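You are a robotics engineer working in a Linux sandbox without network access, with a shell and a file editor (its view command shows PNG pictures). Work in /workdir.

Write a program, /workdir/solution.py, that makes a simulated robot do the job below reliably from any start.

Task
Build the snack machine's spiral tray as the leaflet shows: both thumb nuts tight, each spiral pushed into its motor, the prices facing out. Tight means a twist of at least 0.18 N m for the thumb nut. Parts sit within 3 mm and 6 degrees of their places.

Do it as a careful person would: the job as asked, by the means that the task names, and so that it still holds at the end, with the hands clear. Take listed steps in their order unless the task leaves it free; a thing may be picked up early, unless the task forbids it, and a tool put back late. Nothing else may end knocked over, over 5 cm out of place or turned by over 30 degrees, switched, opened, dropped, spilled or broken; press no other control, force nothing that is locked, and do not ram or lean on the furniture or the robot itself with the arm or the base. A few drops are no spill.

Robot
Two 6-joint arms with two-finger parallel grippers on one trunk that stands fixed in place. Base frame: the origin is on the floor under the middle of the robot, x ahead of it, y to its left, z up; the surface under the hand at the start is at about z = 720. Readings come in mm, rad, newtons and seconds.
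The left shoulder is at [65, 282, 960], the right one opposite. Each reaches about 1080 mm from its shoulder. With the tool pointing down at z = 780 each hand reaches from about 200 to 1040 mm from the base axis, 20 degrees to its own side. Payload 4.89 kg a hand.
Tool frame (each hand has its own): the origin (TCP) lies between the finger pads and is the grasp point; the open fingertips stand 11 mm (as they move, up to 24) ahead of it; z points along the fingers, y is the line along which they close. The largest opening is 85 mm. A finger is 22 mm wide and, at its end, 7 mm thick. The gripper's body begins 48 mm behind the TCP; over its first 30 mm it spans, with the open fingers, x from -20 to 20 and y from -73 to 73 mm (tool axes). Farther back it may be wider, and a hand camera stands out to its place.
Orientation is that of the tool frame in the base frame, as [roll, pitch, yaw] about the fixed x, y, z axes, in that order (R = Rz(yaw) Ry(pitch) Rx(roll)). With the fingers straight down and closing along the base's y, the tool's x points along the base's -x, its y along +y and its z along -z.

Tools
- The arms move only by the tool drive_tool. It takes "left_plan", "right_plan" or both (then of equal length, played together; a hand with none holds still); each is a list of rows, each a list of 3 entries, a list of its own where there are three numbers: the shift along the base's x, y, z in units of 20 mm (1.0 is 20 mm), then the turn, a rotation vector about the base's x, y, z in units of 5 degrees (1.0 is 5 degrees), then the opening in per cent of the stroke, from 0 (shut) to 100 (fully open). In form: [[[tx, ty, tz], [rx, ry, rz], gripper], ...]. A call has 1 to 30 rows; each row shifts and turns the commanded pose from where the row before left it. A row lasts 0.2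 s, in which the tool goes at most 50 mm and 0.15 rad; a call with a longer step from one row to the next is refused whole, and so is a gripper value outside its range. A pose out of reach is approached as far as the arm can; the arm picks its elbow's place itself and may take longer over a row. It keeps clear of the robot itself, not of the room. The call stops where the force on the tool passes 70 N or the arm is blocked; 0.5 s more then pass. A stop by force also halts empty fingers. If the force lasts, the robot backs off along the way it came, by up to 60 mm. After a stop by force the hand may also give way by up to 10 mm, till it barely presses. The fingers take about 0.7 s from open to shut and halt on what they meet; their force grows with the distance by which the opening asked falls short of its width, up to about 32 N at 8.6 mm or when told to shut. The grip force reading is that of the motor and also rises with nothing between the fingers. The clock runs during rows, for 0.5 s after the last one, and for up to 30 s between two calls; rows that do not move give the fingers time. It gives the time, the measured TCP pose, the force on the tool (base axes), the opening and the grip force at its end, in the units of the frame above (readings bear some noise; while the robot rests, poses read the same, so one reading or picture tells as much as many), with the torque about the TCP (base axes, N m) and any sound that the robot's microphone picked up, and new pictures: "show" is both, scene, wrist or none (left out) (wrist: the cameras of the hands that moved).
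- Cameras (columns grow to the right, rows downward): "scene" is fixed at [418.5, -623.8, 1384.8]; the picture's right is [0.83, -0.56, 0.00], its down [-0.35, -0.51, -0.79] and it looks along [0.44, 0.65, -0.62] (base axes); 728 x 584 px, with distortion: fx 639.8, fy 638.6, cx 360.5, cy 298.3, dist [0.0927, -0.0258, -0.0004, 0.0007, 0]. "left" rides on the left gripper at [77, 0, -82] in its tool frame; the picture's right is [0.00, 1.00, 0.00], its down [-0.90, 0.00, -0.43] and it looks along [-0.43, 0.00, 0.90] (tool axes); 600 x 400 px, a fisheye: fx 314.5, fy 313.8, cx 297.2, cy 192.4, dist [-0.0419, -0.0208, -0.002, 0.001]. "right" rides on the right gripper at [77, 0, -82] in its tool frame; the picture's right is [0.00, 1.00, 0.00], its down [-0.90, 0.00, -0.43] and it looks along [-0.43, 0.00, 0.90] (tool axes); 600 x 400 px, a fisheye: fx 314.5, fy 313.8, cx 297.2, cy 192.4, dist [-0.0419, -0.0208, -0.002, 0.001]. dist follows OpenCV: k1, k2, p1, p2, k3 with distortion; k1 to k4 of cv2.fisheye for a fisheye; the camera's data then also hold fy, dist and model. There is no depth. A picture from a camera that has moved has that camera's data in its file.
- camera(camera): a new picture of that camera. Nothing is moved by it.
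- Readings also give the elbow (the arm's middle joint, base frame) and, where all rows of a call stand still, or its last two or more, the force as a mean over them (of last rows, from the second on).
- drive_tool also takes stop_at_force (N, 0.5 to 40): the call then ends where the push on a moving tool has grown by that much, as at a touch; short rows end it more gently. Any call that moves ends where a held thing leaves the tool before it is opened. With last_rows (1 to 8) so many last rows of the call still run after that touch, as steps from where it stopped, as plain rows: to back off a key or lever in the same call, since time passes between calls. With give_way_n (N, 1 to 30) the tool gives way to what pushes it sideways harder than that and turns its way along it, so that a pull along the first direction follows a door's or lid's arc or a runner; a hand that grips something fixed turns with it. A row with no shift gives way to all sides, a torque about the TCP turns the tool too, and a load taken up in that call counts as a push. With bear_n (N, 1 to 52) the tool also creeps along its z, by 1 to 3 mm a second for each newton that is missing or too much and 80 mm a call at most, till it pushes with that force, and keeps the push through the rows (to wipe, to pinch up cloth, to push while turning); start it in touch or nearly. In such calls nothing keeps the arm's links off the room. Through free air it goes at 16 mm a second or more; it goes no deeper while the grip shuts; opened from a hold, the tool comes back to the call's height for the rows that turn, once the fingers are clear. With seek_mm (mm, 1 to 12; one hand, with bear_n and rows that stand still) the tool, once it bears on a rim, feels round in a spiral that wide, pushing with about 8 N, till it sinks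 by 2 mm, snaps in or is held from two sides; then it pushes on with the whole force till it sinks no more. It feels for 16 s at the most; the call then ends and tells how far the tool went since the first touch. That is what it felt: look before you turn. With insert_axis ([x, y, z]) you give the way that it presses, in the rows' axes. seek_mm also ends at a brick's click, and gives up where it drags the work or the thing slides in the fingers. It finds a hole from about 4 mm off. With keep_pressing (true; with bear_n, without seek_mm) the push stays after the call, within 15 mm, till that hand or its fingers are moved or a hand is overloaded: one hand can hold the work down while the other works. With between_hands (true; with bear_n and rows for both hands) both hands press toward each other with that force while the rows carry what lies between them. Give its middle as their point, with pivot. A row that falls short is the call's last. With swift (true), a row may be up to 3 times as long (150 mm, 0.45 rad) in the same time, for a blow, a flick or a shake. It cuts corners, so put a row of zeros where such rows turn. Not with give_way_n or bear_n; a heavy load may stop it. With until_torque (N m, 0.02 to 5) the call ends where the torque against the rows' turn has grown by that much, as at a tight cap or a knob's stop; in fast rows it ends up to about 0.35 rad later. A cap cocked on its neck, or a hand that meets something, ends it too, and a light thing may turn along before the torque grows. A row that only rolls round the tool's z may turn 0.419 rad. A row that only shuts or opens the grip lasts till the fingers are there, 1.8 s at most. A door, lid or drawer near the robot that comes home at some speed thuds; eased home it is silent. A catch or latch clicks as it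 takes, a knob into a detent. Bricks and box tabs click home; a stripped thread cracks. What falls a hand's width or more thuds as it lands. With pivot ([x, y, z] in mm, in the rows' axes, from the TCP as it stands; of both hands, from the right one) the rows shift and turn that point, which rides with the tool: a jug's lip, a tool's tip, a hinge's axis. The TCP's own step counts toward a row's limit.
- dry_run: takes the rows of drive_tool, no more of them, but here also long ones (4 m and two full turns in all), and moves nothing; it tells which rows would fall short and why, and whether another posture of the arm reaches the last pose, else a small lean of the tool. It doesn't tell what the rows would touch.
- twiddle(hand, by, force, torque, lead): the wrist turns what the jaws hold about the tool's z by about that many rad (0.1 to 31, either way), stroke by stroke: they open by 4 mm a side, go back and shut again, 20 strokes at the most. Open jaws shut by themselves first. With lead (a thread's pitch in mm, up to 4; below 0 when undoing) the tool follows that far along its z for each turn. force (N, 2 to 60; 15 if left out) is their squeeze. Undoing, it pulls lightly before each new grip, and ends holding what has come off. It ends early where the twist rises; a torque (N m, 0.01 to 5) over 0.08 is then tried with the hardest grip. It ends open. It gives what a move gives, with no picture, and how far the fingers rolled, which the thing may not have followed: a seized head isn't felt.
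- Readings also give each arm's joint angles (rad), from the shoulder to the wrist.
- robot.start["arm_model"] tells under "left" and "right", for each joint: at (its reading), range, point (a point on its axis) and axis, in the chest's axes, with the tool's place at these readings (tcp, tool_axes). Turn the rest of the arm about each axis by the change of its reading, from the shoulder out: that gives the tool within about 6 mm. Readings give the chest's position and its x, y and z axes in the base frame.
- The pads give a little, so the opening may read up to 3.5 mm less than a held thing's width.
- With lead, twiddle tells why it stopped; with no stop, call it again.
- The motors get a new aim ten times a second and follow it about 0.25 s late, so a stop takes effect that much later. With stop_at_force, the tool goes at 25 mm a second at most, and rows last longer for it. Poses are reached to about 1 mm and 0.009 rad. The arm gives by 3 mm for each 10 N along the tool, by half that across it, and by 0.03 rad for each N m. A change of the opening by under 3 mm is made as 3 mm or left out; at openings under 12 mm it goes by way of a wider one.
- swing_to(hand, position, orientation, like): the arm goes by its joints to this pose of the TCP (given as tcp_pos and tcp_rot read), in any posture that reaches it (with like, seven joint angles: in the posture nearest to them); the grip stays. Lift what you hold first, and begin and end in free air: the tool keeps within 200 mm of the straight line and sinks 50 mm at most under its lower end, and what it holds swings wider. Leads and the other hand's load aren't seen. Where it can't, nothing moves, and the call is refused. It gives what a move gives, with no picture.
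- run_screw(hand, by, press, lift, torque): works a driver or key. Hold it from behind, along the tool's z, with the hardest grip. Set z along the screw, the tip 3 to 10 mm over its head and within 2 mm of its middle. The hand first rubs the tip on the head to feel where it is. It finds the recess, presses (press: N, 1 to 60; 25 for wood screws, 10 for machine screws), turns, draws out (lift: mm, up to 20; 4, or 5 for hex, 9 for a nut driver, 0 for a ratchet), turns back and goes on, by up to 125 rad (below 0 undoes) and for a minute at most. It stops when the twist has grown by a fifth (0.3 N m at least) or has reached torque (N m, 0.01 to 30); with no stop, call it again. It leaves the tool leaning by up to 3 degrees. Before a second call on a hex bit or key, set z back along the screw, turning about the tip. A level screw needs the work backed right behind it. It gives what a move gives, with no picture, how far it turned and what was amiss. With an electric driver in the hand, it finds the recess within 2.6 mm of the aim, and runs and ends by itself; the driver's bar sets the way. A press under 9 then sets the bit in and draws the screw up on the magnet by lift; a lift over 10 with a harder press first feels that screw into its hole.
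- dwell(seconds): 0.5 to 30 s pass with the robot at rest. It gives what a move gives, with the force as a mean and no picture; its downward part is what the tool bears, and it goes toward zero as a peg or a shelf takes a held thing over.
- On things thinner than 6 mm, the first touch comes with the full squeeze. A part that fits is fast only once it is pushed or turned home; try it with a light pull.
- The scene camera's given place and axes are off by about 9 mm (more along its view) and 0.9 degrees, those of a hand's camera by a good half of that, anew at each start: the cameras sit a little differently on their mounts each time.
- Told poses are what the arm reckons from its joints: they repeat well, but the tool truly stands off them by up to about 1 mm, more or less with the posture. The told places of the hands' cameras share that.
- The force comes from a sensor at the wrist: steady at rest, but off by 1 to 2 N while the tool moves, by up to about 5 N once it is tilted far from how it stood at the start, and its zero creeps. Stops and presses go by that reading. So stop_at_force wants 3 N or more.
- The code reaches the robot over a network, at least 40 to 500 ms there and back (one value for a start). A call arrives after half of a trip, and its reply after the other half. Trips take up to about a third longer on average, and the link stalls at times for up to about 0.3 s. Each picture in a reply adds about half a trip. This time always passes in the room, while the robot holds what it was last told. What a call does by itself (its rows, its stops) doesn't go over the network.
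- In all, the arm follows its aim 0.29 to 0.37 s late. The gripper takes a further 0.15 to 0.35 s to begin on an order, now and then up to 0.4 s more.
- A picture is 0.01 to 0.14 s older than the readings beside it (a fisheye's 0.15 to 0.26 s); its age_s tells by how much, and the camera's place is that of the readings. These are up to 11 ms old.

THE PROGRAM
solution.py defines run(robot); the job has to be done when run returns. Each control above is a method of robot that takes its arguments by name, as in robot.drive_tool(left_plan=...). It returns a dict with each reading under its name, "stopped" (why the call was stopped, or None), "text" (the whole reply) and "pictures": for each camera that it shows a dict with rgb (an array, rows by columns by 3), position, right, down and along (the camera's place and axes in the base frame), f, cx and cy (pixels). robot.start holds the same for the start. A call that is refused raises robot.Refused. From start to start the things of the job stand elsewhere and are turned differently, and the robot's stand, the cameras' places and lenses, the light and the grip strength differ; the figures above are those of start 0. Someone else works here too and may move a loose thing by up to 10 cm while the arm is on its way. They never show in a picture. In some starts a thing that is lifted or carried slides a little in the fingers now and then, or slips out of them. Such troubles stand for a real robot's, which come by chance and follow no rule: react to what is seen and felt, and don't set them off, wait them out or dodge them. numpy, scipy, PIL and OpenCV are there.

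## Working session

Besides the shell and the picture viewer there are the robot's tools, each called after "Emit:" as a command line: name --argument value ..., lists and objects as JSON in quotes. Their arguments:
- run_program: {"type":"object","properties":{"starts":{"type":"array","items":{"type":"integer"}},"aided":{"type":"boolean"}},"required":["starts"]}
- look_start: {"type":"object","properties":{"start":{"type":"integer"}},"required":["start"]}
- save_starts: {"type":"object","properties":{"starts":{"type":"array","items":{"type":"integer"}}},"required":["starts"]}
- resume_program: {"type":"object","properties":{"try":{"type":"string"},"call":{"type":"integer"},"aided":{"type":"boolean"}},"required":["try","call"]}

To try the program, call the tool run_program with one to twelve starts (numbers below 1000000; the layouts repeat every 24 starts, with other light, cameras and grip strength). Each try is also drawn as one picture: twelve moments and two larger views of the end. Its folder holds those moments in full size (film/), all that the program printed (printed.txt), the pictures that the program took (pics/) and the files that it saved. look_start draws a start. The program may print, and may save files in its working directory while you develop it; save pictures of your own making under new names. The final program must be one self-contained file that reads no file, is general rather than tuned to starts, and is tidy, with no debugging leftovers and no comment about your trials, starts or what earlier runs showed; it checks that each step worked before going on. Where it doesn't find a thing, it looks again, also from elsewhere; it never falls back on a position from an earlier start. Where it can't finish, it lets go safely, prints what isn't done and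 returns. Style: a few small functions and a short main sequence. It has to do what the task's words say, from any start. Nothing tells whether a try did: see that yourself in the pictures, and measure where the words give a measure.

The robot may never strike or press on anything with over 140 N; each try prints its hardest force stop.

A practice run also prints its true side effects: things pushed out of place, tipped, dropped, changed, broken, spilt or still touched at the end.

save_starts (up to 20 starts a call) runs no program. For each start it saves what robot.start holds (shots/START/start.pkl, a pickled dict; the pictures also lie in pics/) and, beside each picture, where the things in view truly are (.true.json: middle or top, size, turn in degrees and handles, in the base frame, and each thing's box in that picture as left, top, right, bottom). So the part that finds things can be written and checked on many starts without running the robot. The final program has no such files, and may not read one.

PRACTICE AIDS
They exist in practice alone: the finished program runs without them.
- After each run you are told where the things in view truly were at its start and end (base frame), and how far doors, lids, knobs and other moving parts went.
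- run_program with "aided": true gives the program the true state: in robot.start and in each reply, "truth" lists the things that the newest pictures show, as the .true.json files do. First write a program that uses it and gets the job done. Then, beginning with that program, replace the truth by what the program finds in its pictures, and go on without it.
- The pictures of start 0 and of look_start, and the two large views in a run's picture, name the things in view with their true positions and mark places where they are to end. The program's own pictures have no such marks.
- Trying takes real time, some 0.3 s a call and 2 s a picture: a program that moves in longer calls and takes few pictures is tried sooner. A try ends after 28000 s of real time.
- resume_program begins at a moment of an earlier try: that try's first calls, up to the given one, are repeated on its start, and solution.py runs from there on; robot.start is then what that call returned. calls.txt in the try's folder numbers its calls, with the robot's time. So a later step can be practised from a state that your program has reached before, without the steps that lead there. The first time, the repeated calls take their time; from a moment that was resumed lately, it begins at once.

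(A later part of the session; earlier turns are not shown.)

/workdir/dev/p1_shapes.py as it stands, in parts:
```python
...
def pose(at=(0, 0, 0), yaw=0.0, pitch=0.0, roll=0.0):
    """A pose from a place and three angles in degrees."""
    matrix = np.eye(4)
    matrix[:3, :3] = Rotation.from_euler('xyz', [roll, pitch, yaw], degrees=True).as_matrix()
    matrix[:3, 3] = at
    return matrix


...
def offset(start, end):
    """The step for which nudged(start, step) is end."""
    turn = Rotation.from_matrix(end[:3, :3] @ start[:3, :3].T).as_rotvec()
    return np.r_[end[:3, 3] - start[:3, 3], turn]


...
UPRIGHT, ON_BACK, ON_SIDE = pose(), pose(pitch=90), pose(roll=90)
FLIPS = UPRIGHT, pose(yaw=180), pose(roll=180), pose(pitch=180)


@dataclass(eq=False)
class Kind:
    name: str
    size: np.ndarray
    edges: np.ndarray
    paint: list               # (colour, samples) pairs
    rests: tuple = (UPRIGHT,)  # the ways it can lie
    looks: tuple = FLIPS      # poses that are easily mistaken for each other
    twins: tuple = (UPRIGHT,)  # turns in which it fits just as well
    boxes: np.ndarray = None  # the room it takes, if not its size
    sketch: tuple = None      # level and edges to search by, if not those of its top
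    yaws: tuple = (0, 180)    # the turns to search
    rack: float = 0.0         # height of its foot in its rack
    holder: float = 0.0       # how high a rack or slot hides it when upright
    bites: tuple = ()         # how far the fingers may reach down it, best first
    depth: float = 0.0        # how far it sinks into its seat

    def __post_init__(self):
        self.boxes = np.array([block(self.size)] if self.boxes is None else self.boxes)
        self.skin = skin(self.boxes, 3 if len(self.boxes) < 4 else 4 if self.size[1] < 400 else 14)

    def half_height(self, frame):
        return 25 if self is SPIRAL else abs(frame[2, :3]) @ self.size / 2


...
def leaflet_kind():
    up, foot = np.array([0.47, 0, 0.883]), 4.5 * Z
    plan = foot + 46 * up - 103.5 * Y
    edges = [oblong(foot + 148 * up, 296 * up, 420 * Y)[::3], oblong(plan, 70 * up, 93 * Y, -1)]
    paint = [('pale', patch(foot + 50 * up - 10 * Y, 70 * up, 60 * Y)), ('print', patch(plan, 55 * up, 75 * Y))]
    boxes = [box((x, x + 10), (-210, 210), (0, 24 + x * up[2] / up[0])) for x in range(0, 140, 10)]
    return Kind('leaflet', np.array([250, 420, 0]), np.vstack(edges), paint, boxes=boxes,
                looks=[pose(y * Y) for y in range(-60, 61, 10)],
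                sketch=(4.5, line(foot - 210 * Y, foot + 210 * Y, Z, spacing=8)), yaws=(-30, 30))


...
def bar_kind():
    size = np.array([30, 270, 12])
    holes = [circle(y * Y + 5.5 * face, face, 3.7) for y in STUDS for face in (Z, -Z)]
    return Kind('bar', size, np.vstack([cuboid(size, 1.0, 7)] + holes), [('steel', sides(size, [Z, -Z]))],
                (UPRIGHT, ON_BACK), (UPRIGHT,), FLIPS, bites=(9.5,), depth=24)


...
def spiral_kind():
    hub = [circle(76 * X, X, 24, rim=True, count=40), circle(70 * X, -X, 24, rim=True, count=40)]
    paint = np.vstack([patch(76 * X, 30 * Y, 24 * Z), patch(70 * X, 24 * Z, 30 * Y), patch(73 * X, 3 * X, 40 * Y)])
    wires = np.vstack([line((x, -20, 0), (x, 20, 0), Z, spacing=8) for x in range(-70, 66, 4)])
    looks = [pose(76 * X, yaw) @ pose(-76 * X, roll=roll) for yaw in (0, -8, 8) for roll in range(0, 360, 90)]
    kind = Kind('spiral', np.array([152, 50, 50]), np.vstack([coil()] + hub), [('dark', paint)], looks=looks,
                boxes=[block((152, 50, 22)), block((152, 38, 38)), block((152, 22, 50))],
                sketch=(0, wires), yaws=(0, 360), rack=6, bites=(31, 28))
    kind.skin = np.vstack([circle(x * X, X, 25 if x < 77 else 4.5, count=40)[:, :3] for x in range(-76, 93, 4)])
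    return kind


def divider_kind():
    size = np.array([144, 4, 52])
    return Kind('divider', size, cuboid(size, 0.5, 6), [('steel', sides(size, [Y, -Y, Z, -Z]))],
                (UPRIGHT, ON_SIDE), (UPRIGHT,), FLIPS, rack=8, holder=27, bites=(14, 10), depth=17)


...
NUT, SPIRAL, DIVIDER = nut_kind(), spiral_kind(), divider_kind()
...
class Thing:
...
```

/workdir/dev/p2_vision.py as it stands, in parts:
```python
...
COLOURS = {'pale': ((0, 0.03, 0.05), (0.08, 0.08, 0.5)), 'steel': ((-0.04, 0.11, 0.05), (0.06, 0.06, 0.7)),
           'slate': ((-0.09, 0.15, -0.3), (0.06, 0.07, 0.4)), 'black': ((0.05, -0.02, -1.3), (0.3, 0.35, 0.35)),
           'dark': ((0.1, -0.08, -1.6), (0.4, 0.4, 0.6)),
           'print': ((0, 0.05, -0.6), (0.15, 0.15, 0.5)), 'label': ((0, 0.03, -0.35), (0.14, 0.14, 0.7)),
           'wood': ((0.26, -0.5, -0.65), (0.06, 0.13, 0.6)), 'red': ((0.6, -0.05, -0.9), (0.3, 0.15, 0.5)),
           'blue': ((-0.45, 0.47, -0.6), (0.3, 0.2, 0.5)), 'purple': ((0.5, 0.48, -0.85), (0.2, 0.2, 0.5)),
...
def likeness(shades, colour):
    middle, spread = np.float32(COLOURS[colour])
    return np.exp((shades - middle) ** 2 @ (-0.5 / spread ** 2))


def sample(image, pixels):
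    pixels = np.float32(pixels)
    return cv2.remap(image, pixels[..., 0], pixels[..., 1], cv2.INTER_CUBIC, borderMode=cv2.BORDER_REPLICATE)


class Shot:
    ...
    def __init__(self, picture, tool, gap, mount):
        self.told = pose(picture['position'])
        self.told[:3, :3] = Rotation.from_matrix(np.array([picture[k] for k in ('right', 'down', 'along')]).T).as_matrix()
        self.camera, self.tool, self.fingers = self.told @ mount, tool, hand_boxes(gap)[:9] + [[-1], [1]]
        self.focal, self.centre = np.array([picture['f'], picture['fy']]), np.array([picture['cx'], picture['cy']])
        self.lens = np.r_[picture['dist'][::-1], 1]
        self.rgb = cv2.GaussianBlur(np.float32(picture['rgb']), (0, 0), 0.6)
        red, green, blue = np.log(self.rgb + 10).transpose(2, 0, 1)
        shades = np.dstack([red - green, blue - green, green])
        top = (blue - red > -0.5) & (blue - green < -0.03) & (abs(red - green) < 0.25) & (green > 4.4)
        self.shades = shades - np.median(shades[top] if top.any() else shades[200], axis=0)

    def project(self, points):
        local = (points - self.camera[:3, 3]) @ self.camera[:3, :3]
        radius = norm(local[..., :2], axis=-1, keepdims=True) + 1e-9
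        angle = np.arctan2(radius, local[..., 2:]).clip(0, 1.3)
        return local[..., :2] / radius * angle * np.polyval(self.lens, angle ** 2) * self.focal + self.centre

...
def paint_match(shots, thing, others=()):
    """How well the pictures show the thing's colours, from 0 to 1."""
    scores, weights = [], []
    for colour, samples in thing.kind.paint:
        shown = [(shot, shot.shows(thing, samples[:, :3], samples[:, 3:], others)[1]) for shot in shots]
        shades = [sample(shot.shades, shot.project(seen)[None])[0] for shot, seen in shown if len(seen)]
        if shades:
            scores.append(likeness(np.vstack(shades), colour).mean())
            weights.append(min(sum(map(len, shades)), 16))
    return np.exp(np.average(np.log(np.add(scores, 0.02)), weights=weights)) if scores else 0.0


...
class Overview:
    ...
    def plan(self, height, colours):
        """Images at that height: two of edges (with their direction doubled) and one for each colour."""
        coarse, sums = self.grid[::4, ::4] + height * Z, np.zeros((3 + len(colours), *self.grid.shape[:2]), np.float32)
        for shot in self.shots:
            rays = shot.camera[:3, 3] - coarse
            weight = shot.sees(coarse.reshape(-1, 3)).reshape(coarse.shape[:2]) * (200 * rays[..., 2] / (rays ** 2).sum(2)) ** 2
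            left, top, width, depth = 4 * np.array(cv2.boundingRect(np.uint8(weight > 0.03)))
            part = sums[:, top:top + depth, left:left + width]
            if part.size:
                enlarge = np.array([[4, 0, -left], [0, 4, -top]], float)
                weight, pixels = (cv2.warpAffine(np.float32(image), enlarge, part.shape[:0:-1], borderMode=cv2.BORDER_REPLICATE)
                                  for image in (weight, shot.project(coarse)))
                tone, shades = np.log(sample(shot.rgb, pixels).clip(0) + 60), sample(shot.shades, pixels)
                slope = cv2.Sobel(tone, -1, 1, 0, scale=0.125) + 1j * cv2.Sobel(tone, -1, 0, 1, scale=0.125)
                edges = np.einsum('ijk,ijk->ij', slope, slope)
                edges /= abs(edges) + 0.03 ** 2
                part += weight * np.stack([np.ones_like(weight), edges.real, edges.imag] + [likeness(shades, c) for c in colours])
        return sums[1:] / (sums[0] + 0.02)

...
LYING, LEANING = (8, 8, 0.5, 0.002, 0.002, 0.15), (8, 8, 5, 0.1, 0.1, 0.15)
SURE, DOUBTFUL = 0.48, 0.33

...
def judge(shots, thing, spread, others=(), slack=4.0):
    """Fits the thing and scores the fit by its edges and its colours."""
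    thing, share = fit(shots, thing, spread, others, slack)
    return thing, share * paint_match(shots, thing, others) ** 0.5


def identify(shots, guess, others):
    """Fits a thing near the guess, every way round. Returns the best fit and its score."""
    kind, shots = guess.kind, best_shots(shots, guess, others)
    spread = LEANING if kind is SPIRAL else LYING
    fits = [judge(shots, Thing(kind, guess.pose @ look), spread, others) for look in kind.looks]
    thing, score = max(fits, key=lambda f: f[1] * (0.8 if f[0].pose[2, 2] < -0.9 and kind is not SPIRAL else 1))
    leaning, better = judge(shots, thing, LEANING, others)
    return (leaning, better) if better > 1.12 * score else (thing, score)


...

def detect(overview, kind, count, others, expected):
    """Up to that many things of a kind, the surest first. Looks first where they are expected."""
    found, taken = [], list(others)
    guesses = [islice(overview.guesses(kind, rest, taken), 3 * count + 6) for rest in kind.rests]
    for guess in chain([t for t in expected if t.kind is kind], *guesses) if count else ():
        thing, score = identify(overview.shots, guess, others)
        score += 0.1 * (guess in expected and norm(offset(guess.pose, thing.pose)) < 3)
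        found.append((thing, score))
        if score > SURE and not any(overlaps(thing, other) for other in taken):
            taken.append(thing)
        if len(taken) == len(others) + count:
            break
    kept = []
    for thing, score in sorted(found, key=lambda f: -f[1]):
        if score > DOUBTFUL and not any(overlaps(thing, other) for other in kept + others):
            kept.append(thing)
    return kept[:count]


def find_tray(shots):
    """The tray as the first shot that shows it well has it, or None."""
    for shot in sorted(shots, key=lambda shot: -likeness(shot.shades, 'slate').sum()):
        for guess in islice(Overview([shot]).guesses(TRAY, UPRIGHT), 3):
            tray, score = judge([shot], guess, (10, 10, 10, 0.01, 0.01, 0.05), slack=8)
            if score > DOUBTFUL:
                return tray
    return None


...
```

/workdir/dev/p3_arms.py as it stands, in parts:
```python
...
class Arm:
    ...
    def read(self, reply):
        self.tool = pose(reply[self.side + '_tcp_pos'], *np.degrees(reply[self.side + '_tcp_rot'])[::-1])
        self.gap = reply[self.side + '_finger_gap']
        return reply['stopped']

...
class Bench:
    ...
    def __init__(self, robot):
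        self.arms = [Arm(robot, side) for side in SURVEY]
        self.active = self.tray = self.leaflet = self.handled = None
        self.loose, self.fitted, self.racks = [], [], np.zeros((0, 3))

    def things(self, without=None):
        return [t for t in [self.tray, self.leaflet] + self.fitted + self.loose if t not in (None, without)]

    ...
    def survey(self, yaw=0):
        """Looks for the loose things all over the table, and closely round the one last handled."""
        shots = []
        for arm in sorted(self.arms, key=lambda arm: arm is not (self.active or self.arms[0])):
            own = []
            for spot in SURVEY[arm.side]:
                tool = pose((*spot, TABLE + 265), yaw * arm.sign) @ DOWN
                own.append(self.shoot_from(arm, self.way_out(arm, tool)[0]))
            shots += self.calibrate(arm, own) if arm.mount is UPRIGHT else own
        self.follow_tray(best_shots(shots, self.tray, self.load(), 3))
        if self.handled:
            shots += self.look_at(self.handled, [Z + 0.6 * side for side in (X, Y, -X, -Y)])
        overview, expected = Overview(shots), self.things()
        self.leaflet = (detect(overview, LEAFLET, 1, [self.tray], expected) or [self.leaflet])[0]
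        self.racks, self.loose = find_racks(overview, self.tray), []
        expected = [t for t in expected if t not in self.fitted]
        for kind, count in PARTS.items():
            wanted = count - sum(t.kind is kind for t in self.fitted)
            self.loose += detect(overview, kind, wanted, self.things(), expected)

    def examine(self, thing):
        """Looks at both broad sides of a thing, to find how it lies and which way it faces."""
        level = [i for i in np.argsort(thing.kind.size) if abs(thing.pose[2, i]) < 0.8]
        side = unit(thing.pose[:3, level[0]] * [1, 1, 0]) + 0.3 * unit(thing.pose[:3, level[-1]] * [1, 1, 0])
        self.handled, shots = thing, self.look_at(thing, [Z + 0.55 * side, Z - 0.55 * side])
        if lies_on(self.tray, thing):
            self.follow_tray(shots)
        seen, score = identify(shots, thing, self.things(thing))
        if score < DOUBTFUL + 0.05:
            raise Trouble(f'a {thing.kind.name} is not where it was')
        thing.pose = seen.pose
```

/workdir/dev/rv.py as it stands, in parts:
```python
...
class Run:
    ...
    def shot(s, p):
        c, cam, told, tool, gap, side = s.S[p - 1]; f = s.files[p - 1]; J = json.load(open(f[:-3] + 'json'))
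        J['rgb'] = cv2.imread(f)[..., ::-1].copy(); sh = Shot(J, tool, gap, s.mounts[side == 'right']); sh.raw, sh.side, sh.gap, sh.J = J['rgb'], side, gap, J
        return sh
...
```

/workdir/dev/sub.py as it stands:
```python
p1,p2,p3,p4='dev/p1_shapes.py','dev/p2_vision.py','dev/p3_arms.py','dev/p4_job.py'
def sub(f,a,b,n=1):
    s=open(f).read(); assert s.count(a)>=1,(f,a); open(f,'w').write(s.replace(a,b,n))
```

View /tmp/s.png

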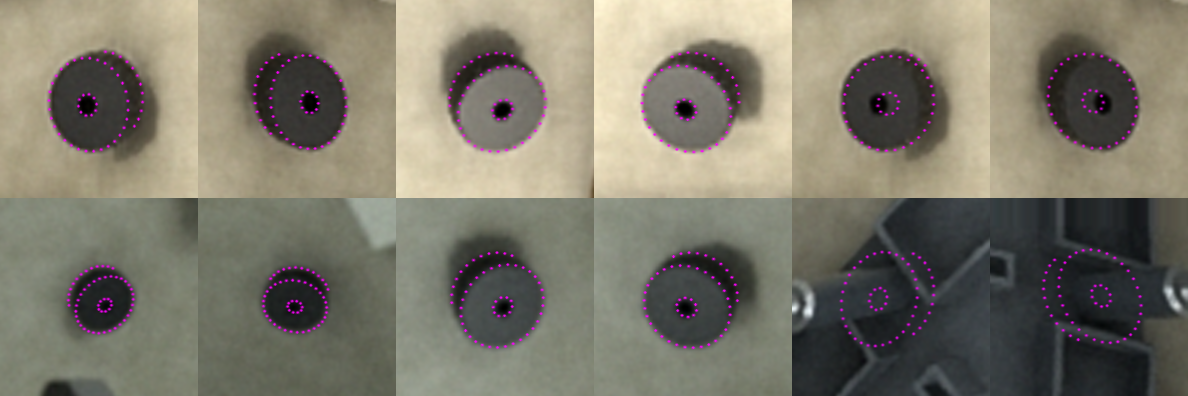

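```bash
cd /workdir; python - <<'E'
exec(open('dev/sub.py').read())
sub(p2,"'black': ((0.05, -0.02, -1.3), (0.3, 0.35, 0.35))","'black': ((0.03, 0.02, -1.1), (0.25, 0.3, 0.55))")
sub(p2,'''        red, green, blue = np.log(self.rgb + 10).transpose(2, 0, 1)
        shades = np.dstack([red - green, blue - green, green])
        top = (blue - red > -0.5) & (blue - green < -0.03) & (abs(red - green) < 0.25) & (green > 4.4)
        self.shades = shades - np.median(shades[top] if top.any() else shades[200], axis=0)
''','''        self.table = 0
        shades = self.shades(self.rgb[::3, ::3]).reshape(-1, 3)
        red, blue, green = shades.T
        top = (blue - red > -0.5) & (blue < -0.03) & (abs(red) < 0.25) & (green > 4.4)
        self.table = np.median(shades[top] if top.any() else shades, axis=0)

    def shades(self, rgb):
        """Colours of this picture in the terms of COLOURS."""
        return np.log(rgb.clip(0) + 10) @ np.float32([[1, 0, 0], [-1, -1, 1], [0, 1, 0]]) - self.table
''')
sub(p2,"sample(shot.shades, shot.project(seen)[None])[0]","shot.shades(sample(shot.rgb, shot.project(seen)[None])[0])")
sub(p2,'''                tone, shades = np.log(sample(shot.rgb, pixels).clip(0) + 60), sample(shot.shades, pixels)
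''','''                rgb = sample(shot.rgb, pixels)
                tone, shades = np.log(rgb.clip(0) + 60), shot.shades(rgb)
''')
sub(p2,"-likeness(shot.shades, 'slate').sum()","-likeness(shot.shades(shot.rgb), 'slate').sum()")
sub(p2,"SURE, DOUBTFUL = 0.48, 0.33","SURE, DOUBTFUL = 0.54, 0.33")
sub(p2,'''    thing, score = max(fits, key=lambda f: f[1] * (0.8 if f[0].pose[2, 2] < -0.9 and kind is not SPIRAL else 1))
''','''    best = max(fits, key=lambda f: f[1] * (0.8 if f[0].pose[2, 2] < -0.9 and kind is not SPIRAL else 1))
    fits = [judge(shots, Thing(kind, best[0].pose @ slip), spread, others) for slip in kind.slips]
    thing, score = max([best] + fits, key=lambda f: f[1])
''')
sub(p2,'''def detect(overview, kind, count, others, expected):
    """Up to that many things of a kind, the surest first. Looks first where they are expected."""''','''def among(thing, things):
    return any(t.kind is thing.kind and norm(offset(t.pose, thing.pose)[:3]) < 6 for t in things)


def detect(overview, kind, count, others, expected, refuted=()):
    """Up to that many things of a kind, the surest first. Looks first where they are expected."""''')
sub(p2,"score += 0.1 * (guess in expected and norm(offset(guess.pose, thing.pose)) < 3)","score += -0.1 if among(thing, refuted) else 0.1 * among(thing, expected)")
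sub(p1,"    twins: tuple = (UPRIGHT,)","    slips: tuple = ()         # shifts that hardly change its looks\n    twins: tuple = (UPRIGHT,)")
sub(p1,"looks=[pose(y * Y) for y in range(-60, 61, 10)],","looks=(UPRIGHT,), slips=[pose(y * Y) for y in range(-60, 61, 10)],")
sub(p1,"(UPRIGHT, ON_BACK), (UPRIGHT,), FLIPS, bites=(9.5,), depth=24)","(UPRIGHT, ON_BACK), (UPRIGHT,), [pose(y * Y) for y in SLIPS], FLIPS, bites=(9.5,), depth=24)")
sub(p1,"(UPRIGHT, ON_SIDE), (UPRIGHT,), FLIPS, rack=8,","(UPRIGHT, ON_SIDE), (UPRIGHT,), [pose(x * X) for x in SLIPS], FLIPS, rack=8,")
sub(p1,"[('dark', paint)], looks=looks,","[('dark', paint)], looks=looks,\n                slips=[pose(x * X, roll=360 * x / 24.3) for x in SLIPS],")
sub(p1,"FLIPS = UPRIGHT, pose(yaw=180), pose(roll=180), pose(pitch=180)\n","FLIPS = UPRIGHT, pose(yaw=180), pose(roll=180), pose(pitch=180)\nSLIPS = -14, -7, 7, 14\n")
sub(p3,"self.loose, self.fitted, self.racks = [], [], np.zeros((0, 3))","self.loose, self.fitted, self.refuted, self.racks = [], [], [], np.zeros((0, 3))")
sub(p3,"detect(overview, kind, wanted, self.things(), expected)","detect(overview, kind, wanted, self.things(), expected, self.refuted)")
sub(p3,'''        if score < DOUBTFUL + 0.05:
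''','''        if score < DOUBTFUL + 0.05:
            self.refuted.append(copy(thing))
''')
E
export OMP_NUM_THREADS=1; time (python dev/t_det.py 119 0 1 2 3 4 9 > /tmp/a.txt 2>&1 &  python dev/t_det.py 10 11 13 14 16 19 22 > /tmp/b.txt 2>&1; wait); cat /tmp/a.txt /tmp/b.txt | sed 's/ \(blu\|pur\|ora\|gre\) [0-9./]* n1 [0-9]s//g'; unset OMP_NUM_THREADS; time python dev/t_det.py 119
```

```text
119 20 bar 0.64/0.00 n1 1s div 0.66/0.00 n3 2s mot 0.58/0.00 n4 2s nut 0.75/0.00 n2 1s spi 0.64/0.00 n4 6s | 17s 235MB
0 20 bar 0.60/0.00 n1 1s div 0.60/0.00 n3 2s mot 0.58/0.00 n4 2s nut 0.68/0.00 n2 1s spi 0.62/0.00 n4 6s | 18s 293MB
1 20 bar 0.59/0.00 n1 1s div 0.51/0.39 n30 7s mot 0.49/0.35 n54 13s nut 0.62/0.00 n2 1s spi 0.55/0.00 n5 7s | 35s 297MB
2 20 bar 0.56/0.00 n1 1s div 0.70/0.00 n3 2s mot 0.61/0.00 n4 2s nut 0.70/0.00 n2 1s spi 0.55/0.00 n4 6s | 17s 297MB
3 20 bar 0.53/0.38 n18 5s div 0.62/0.00 n3 2s mot 0.55/0.00 n4 2s nut 0.75/0.00 n2 1s spi 0.60/0.00 n4 6s | 21s 297MB
4 20 bar 0.65/0.00 n1 1s div 0.65/0.00 n3 2s mot 0.64/0.00 n4 2s nut 0.75/0.00 n2 1s spi 0.63/0.44 n5 7s | 19s 297MB
9 20 bar 0.64/0.00 n1 1s div 0.55/0.00 n3 2s mot 0.55/0.00 n4 2s nut 0.67/0.00 n2 1s spi!!! 0.54/0.36 n16 18s | 30s 297MB
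10 20 bar 0.54/0.42 n18 6s div 0.65/0.00 n3 1s mot 0.52/0.38 n54 13s nut 0.68/0.00 n2 1s spi 0.58/0.00 n4 6s | 33s 230MB
11 20 bar 0.59/0.00 n1 1s div 0.59/0.00 n3 2s mot 0.54/0.41 n54 13s nut 0.74/0.00 n2 1s spi 0.65/0.00 n4 6s | 28s 270MB
13 20 bar 0.66/0.00 n1 1s div 0.61/0.00 n3 2s mot 0.66/0.00 n4 2s nut 0.63/0.00 n2 1s spi 0.63/0.00 n4 6s | 17s 272MB
14 20 bar 0.66/0.00 n1 1s div 0.53/0.43 n30 7s mot 0.50/0.38 n54 13s nut 0.60/0.00 n2 1s spi 0.64/0.00 n4 6s | 34s 282MB
16 20 bar 0.66/0.00 n1 1s div 0.61/0.00 n3 2s mot 0.57/0.00 n4 2s nut 0.69/0.00 n2 1s spi 0.58/0.00 n4 6s | 17s 282MB
19 20 bar 0.58/0.00 n1 1s div 0.59/0.00 n3 2s mot 0.50/0.39 n54 14s nut 0.74/0.00 n2 1s spi 0.65/0.00 n4 6s | 29s 282MB
22 20 bar 0.64/0.00 n1 1s div 0.67/0.00 n3 2s mot 0.57/0.00 n4 2s nut 0.77/0.00 n2 1s spi 0.59/0.00 n4 6s | 17s 282MB
119 20 bar 0.64/0.00 n1 1s div 0.66/0.00 n3 2s blu 0.68/0.00 n1 1s pur 0.67/0.00 n1 1s ora 0.66/0.00 n1 1s gre 0.68/0.00 n1 1s mot 0.58/0.00 n4 2s nut 0.75/0.00 n2 1s spi 0.64/0.00 n4 6s | 18s 235MB
real	2m56.641s
user	5m32.165s
sys	0m0.874s

real	0m17.766s
user	0m18.196s
sys	0m0.344s
```

```bash
cd /workdir && cat dev/build.sh && wc -l dev/p*.py && cat dev/p4_job.py
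```

```text
#!/bin/bash
cd /workdir; cat dev/p1_shapes.py dev/p2_vision.py dev/p3_arms.py dev/p4_job.py > solution.py
[ "$1" = final ] || cat dev/log.py "$@" >> solution.py
python -c "import solution"
  320 dev/p1_shapes.py
  327 dev/p2_vision.py
  275 dev/p3_arms.py
  409 dev/p4_job.py
 1331 total


# ---------------------------------------------------------------- choosing grasps

LIFT = 60.0       # how far the hand goes straight down to a thing and up from it
REGRASP = 5.0     # the cost of setting a thing down on the way
PEG = 17.0        # how far a spiral is pushed along its lane
HUB = 61.5        # where along a spiral the pads hold both its hub and its wire


@dataclass
class Hop:
    """One carry: the grasp is the tool in the thing's frame, the goal lies in the tray's frame."""
    cost: float
    arm: Arm
    grasp: np.ndarray
    width: float
    goal: np.ndarray


def closings(thing):
    """The level directions along which the jaws can close on the thing, with its width."""
    axes, size = thing.pose[:3, :3].T, thing.kind.size
    if thing.kind is SPIRAL:
        return [(sign * unit(np.cross(Z, axes[0])), size[1]) for sign in (1, -1)]
    if thing.kind is NUT:
        return [((thing.pose @ twin)[:3, 0], size[0]) for twin in NUT.twins]
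    return [(sign * axis, width) for axis, width in zip(axes, size) for sign in (1, -1)
            if width < 60 and abs(axis[2]) < 0.6]


def spots_along(thing, along):
    """Where the pads may hold the thing, measured from its middle along a direction, with the cost."""
    if thing.kind is SPIRAL:
        return [(HUB * np.sign(along @ thing.pose[:3, 0]), 0.0), (20.0, 2.0), (-20.0, 2.0)]
    length = abs(along @ thing.pose[:3, :3]) @ thing.kind.size
    shares = (0,) if thing.kind is NUT else (0, 0.18, -0.18, 0.33, -0.33)
    return [(s * length, 12 * s ** 2 + abs(s) * length / 60) for s in shares if abs(s) * length < 55]


def grasps(thing):
    """All grasps of the thing as it lies, the plainest first: cost, tool in its frame, width."""
    kind, found = thing.kind, []
    top = kind.half_height(thing.pose)
    for (y, width), tilt, bite in product(closings(thing), (0, 15, -15, 28, -28, 38, -38, 45, -45), kind.bites):
        along, tool = unit(np.cross(Z, y)), np.eye(4)
        tool[:3, :3] = np.column_stack([along, y, np.cross(along, y)]) @ pose(pitch=tilt)[:3, :3]
        sine, cosine = abs(np.sin(np.radians(tilt))), np.cos(np.radians(tilt))
        tips = top - min(bite, 2 * top - 1.0) + 11 * sine
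        grip = 0 if kind is SPIRAL else min(tips + 9 * cosine, top - 2)
        for aside, cost in spots_along(thing, along):
            ahead = (grip - tips) / cosine - fingertip(width)
            tool[:3, 3] = thing.pose[:3, 3] + aside * along + grip * Z + ahead * tool[:3, 2]
            found.append((cost + (tilt / 28) ** 2 + (bite != kind.bites[0]), inv(thing.pose) @ tool, width))
    return sorted(found, key=lambda grasp: grasp[0])


def strain(arm, tool, width, obstacles):
    """How awkward a tool pose is for the arm: infinite if out of reach or in the way of things."""
    if tool[2, 2] > -0.62 or not (arm.reaches(tool) and arm.reaches(raised(tool, LIFT))):
        return np.inf
    room, (stretch, roll, _) = clearance(arm, tool, width + SPARE, obstacles), arm.posture(tool)
    return np.inf if room < 0.8 else 4 / min(room, 10) + max(0, stretch - 785) / 15 + 0.05 * abs(roll)


def nearby(obstacles, frame):
    """The obstacles that a hand can meet at that place."""
    return obstacles[norm(obstacles[:, :2] - frame[:2, 3], axis=1) < 150 + 2 * (obstacles[:, 2] - TABLE)]


def best_hop(bench, thing, goals, obstacles):
    """The cheapest carry to one of the goals; each comes with the cost of what is left after it."""
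    best, least = Hop(np.inf, None, None, 0, None), min(left for _, left in goals) + 0.4
    here, there = nearby(obstacles, thing.pose), {}
    for plain, grasp, width in grasps(thing):
        if plain + least + 0.4 > best.cost:
            break
        if distance(apply(inv(grasp), thing.kind.skin), hand_boxes(width)[6:]) < 2:
            continue
        for arm in bench.arms:
            first = plain + strain(arm, thing.pose @ grasp, width, here)
            for goal, left in goals:
                unfit = thing.kind is SPIRAL and not left and grasp[0, 3] < HUB - 25
                if first + left + 0.4 < best.cost and not unfit:
                    frame, key = bench.tray.pose @ goal, tuple(goal[:2, 3])
                    there[key] = there[key] if key in there else nearby(obstacles, frame)
                    cost = first + left + strain(arm, frame @ grasp, width, there[key])
                    best = Hop(cost, arm, grasp, width, goal) if cost < best.cost else best
    return best


def ways_to_sit(thing, seat):
    if thing.kind is SPIRAL:
        return [seat @ pose(roll=np.degrees(np.arctan2(*thing.pose[2, 1:3])))]
    return [seat @ twin for twin in thing.kind.twins]


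def stopovers(bench, thing, seat, obstacles):
    """Free places in the tray where the thing can wait for another grasp."""
    kind = thing.kind
    if kind is SPIRAL:
        return [pose(-PEG * X) @ way for way in ways_to_sit(thing, seat)]
    if kind.holder:
        seats = [seat for other, seat in SEATS if (other.size == kind.size).all()]
        return [seat @ flip for seat in seats for flip in FLIPS[:2] if not any(
            norm(apply(bench.tray.pose, seat[:3, 3]) - t.pose[:3, 3]) < 20 for t in bench.things(thing)[1:])]
    lying = [r for rest in kind.rests[1:] for r in (rest, rest.T) if r[2, :3] @ thing.pose[2, :3] > 0.7 * thing.pose[2, 2] + 0.5]
    rests = [UPRIGHT] + lying
    spots = [pose((x, y, FLOOR + kind.half_height(rest)), yaw) @ rest for rest in rests
             for x, y in ((-45, -112), (-45, 0), (-45, 112), (10, -75), (10, 75)) for yaw in range(0, 360, 45)]
    points = apply(inv(bench.tray.pose), nearby(obstacles, bench.tray.pose))
    return [spot for spot in spots if distance(apply(inv(spot), points), kind.boxes) > 4]


def plan(bench, thing, seat, obstacles, stops=2):
    """The next carry on the thing's way to its seat: straight there, or to a stopover."""
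    goals = [(way, 0.0) for way in ways_to_sit(thing, seat)]
    hop = best_hop(bench, thing, goals, obstacles)
    untried = stopovers(bench, thing, seat, obstacles) if stops and hop.cost > REGRASP + 3 else []
    while untried:
        hopes = [(spot, REGRASP + 3 + 12 * (spot[2, 2] < 0.5)) for spot in untried]
        hop = best_hop(bench, thing, goals + hopes, obstacles)
        if not any(hop.goal is spot for spot in untried):
            return hop
        untried = [spot for spot in untried if spot is not hop.goal]
        onward = plan(bench, Thing(thing.kind, bench.tray.pose @ hop.goal), seat, obstacles, stops - 1)
        goals.append((hop.goal, REGRASP + onward.cost))
        if onward.cost < 3 + 12 * (hop.goal[2, 2] < 0.5) + 2:
            break
    return best_hop(bench, thing, goals, obstacles) if len(goals) > 1 else hop


# ---------------------------------------------------------------- handling

# How freely a fit may move a held thing, in the tool's axes: as it was taken, and after a slide.
GRIPPED, SLIDING = (0.08, 1, 0.02, 0.001, 0.001, 0.002), (4, 1, 4, 0.003, 0.15, 0.003)


def close_in(arm, tool, depth):
    """Lowers the open hand over a thing, minding the last part of the way."""
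    arm.settle(raised(tool, depth + 6))
    if arm.feel((tool[2, 3] - arm.tool[2, 3]) * Z, 8, stride=4) > 3:
        raise Trouble('something is in the way of the fingers')


def pick(bench, thing, hop):
    """Grips and lifts the thing. Returns its pose in the tool's frame."""
    arm = hop.arm
    arm.opening = hop.width + SPARE
    bench.bring(arm, raised(thing.pose @ hop.grasp, LIFT))
    seen, score = judge([arm.shoot()], thing, (3, 3, 0.05, 0.001, 0.001, 0.02), bench.things(thing), 3)
    if score < DOUBTFUL - 0.05:
        raise Trouble(f'the {thing.kind.name} has been moved')
    thing.pose = seen.pose
    close_in(arm, thing.pose @ hop.grasp, thing.kind.bites[0])
    arm.jaws(0)
    if not arm.holds(hop.width):
        raise Trouble(f'the jaws missed the {thing.kind.name}')
    aimed = inv(hop.grasp)
    return nudged(aimed, offset(aimed, inv(arm.tool) @ thing.pose) * [1, 0, 1, 0, 1, 0])


def sight(bench, thing, hop, held):
    """Measures the tray and the held thing in one picture. Returns the thing's pose in the tool."""
    arm = hop.arm
    if not arm.holds(hop.width):
        raise Trouble(f'the {thing.kind.name} slipped out')
    shots, axes = [arm.shoot()], arm.tool[:3, :3]
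    seen, share = fit(shots, Thing(thing.kind, arm.tool @ held), GRIPPED, axes=axes, slack=2)
    slides = [pose(12 * Z, pitch=turn) @ pose((drop - 12) * Z) for drop in (0, 5, 10) for turn in (0, 10, -10)]
    fits = [fit(shots, Thing(thing.kind, arm.tool @ slide @ held), SLIDING, axes=axes)
            for slide in (slides if share < 0.5 else slides[:1])]
    slid, better = max(fits, key=lambda f: f[1])
    seen = slid if better > share + 0.15 else seen
    bench.follow_tray(shots, [seen])
    return inv(arm.tool) @ seen.pose


def sink(arm, goal, depth):
    """Lowers the held thing into its seat, feeling for it from the rim. True if it went home."""
    arm.settle(raised(goal, depth + 3))
    arm.feel((goal[2, 3] - 6 - arm.tool[2, 3]) * Z, 8 if depth else 4)
    if depth and arm.tool[2, 3] - goal[2, 3] > depth / 2:
        arm.seek()
    return arm.tool[2, 3] - goal[2, 3] < max(depth / 2, 5)


def plug(arm, goal, along):
    """Lays the held spiral in its lane and pushes its peg into the motor. True if it went home."""
    sink(arm, pose(-PEG * along) @ goal, 0)
    arm.rise(0.8)
    return arm.feel((PEG + 4) * along, 7, stride=1.0) < 7


def place(bench, thing, hop, held, seated):
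    """Carries the held thing to the hop's goal and sets it in."""
    arm, kind = hop.arm, thing.kind
    depth = kind.depth if seated or kind.holder else 0
    plugged = seated and kind is SPIRAL
    before = pose(-PEG * X * plugged)
    bench.bring(arm, raised(bench.tray.pose @ before @ hop.goal @ inv(held), LIFT + 20))
    held = sight(bench, thing, hop, held)
    for _ in range(4):
        arm.move(raised(bench.tray.pose @ before @ hop.goal @ inv(held), depth + 10), stride=20)
        held = sight(bench, thing, hop, held)
        goal = bench.tray.pose @ hop.goal @ inv(held)
        if plug(arm, goal, bench.tray.pose[:3, 0]) if plugged else sink(arm, goal, depth):
            thing.pose = bench.tray.pose @ hop.goal
            return
        if plugged:
            arm.move(bench.tray.pose @ before @ hop.goal @ inv(held), stride=10)
    raise Trouble(f'the {kind.name} does not go in')


def let_go(arm, width):
    arm.jaws(min(OPEN, width + SPARE))
    arm.rise(LIFT)


def landing(bench, thing, lost, goal):
    """Where to look first for a thing that left the fingers at that pose."""
    if norm((lost - bench.tray.pose @ goal)[:2, 3]) < 20:
        return bench.tray.pose @ goal
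    return raised(lost, thing.pose[2, 3] - lost[2, 3])


def carry(bench, thing, hop, seated):
    """Makes one hop. A thing that cannot be set in goes back to where it came from."""
    arm = hop.arm
    try:
        held = pick(bench, thing, hop)
        origin = arm.tool
        bench.loose.remove(thing)
        try:
            arm.rise(LIFT)
            place(bench, thing, hop, held, seated)
        except Trouble:
            if arm.holds(hop.width):
                arm.rise(20)
                bench.bring(arm, raised(origin, LIFT))
                sink(arm, origin, 25 if thing.kind.holder else 0)
            else:
                thing.pose = landing(bench, thing, arm.tool @ held, hop.goal)
            raise
        finally:
            bench.loose.append(thing)
    finally:
        let_go(arm, hop.width)


# ---------------------------------------------------------------- the job

SEATS = ([(MOTOR, pose((95, y, 34))) for y in LANES.values()] + [(BAR, pose((95, 0, 68)))]
         + [(NUT, pose((95, y, 87.5))) for y in STUDS] + [(SPIRAL, pose((0.7, y, 31))) for y in LANES.values()]
         + [(DIVIDER, pose((-12, y, 32))) for y in CLIPS]
         + [(TAGS[colour], pose((-108, y, 22))) for colour, y in LANES.items()])
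TIGHT_NUT = 81.5    # the height of its middle
NEAREST = 570.0     # the tray is drawn no nearer to the robot than this


def sits(bench, thing, seat):
    """Whether the thing was seen in that seat, the right way round."""
    allowed = {NUT: (3, 3, 8, 0.1, 0.1, 1), SPIRAL: (2, 3, 3, 1, 0.06, 0.06)}.get(thing.kind, (3, 3, 3, 0.1, 0.1, 0.1))
    seen = inv(bench.tray.pose) @ thing.pose
    return any((abs(offset(way, seen)) < allowed).all() for way in ways_to_sit(thing, seat))


def persist(bench, step, *details):
    """Does a step. After any trouble it looks over the table again and begins the step anew."""
    for attempt in range(7):
        try:
            if attempt:
                bench.survey(20 * (attempt % 3 - 1))
            return step(bench, *details)
        except Trouble as trouble:
            print(f'Trouble: {trouble}.')
    raise Trouble('the same step failed again and again')


def install(bench, kind, seat, fitting=True):
    """Brings a loose thing of a kind into the seat, hop by hop, and sees that it is there."""
    target = apply(bench.tray.pose, seat[:3, 3])
    for thing in sorted((t for t in bench.loose if t.kind is kind), key=lambda t: norm(t.pose[:3, 3] - target)):
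        for _ in range(6):
            bench.examine(thing)
            if sits(bench, thing, seat):
                return thing
            hop = plan(bench, thing, seat, bench.obstacles(thing))
            if hop.cost == np.inf:
                break
            carry(bench, thing, hop, fitting and norm(hop.goal[:3, 3] - seat[:3, 3]) < 1)
    raise Trouble(f'there is no {kind.name} that can be brought to its place')


def free_shift(bench):
    """The way over the table that brings the tray nearest without its meeting anything."""
    points = bench.obstacles(bench.tray)
    local = apply(inv(bench.tray.pose), points)
    points = points[(abs(local[:, :2]) > TRAY.size[:2] / 2).any(1)]
    room = apply(bench.tray.pose, corners(TRAY.boxes[:1]))[:, 0].min() - NEAREST
    shifts = [np.array([-x, y, 0.0]) for x in np.arange(room, 15, -10) for y in range(-40, 41, 10)]
    outline = np.array([block((*TRAY.size[:2], 200))])
    margin = min(10, distance(apply(inv(bench.tray.pose), points), outline) - 0.5)
    for shift in sorted(shifts, key=lambda s: s[0] + 0.7 * abs(s[1])):
        if all(distance(apply(inv(bench.tray.pose), points - share * shift), outline) > margin
               for share in np.linspace(1, 0.1, 10)):
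            return shift
    return None


def drag_tray(bench, shift):
    """Slides the tray by its nearest middle clip, with the fingers against the walls behind that."""
    arm, width = bench.arms[0], 10.2
    outward = bench.tray.pose[0, 0] > 0
    handle = pose((-89.5 if outward else 65, 0, FLOOR + 2.5 + fingertip(width)), 0 if outward else 180) @ DOWN
    arm.opening = width + SPARE
    bench.bring(arm, raised(bench.tray.pose @ handle, LIFT + 30))
    bench.follow_tray([arm.shoot()])
    try:
        close_in(arm, bench.tray.pose @ handle, 20)
        arm.jaws(0)
        left = arm.feel(shift, 35, stride=5)
        bench.shift_tray(pose(shift - left * unit(shift)) @ bench.tray.pose)
        arm.move(pose(4 * -unit(shift)) @ arm.tool)
    finally:
        let_go(arm, width)
    bench.follow_tray(bench.look_at(bench.tray, [Z]))


def fetch_tray(bench):
    """Draws the tray toward the robot, so that the left hand reaches straight down all over it."""
    spots = [pose((x, y, 150)) @ DOWN for x in (-108, 95) for y in (-112, 112)]
    if any(bench.arms[0].posture(bench.tray.pose @ spot)[0] > 785 for spot in spots):
        install(bench, BAR, pose((0, 0, FLOOR + 6)), fitting=False)
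        if (shift := free_shift(bench)) is not None:
            drag_tray(bench, shift)


def tighten(bench, nut, seat):
    """Runs the nut down its stud until the twist rises, and sees that it has come down."""
    for _ in range(3):
        spot = pose(apply(bench.tray.pose, (*seat[:2, 3], 0))[:3] * [1, 1, 0] + nut.pose[2, 3] * Z)
        tools = [raised(spot, fingertip(28) - 1.5) @ twin @ DOWN for twin in NUT.twins]
        arm = min(bench.arms, key=lambda arm: arm.posture(tools[0])[0])
        tool = min(tools, key=lambda tool: abs(arm.posture(tool)[1]))
        arm.opening = 28 + SPARE
        bench.bring(arm, raised(tool, LIFT))
        close_in(arm, tool, 12)
        for _ in range(6):
            stopped = arm.read(arm.robot.twiddle(hand=arm.side, by=31, force=15, torque=0.3, lead=1.0))
            if stopped:
                break
        arm.opening = arm.gap
        arm.rise(LIFT)
        bench.examine(nut)
        if 'twist' in (stopped or '') and apply(inv(bench.tray.pose), nut.pose[:3, 3])[2] < TIGHT_NUT + 2:
            return
    raise Trouble('a thumb nut does not come tight')


def fit_part(bench, kind, seat):
    thing = install(bench, kind, seat)
    if kind is NUT:
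        tighten(bench, thing, seat)
    elif kind is not SPIRAL:
        thing.pose = bench.tray.pose @ seat
    bench.loose.remove(thing)
    bench.fitted.append(thing)


def empty_seats(bench):
    return [(kind, seat) for kind, seat in SEATS
            if not any(t.kind is kind and sits(bench, t, seat) for t in bench.fitted)]


def inspect(bench):
    """Looks at the finished tray. Parts in its lanes that have left their seats count as loose again."""
    shots = bench.look_at(bench.tray, [Z + 0.5 * side for side in (X, Y, -X, -Y)])
    bench.follow_tray(shots)
    for thing in [t for t in bench.fitted if t.kind not in (MOTOR, BAR, NUT)]:
        seen, score = judge(shots, thing, LEANING, bench.things(thing), 2)
        if score < DOUBTFUL or norm(offset(thing.pose, seen.pose)[:3]) > 2.5:
            bench.fitted.remove(thing)
            bench.loose.append(thing)


def prepare(bench):
    persist(bench, Bench.survey)
    persist(bench, fetch_tray)


def build(bench):
    for check in (True, False):
        for kind, seat in empty_seats(bench):
            persist(bench, fit_part, kind, seat)
        if check:
            persist(bench, inspect)


def run(robot):
    bench = Bench(robot)
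    try:
        prepare(bench)
        build(bench)
        print('The tray is built.')
    except (Trouble, robot.Refused) as trouble:
        print(f'Not done: {trouble}. Still to fit:', ', '.join(kind.name for kind, _ in empty_seats(bench)))
    for arm in bench.arms:
        bench.fly(arm, arm.park)
```

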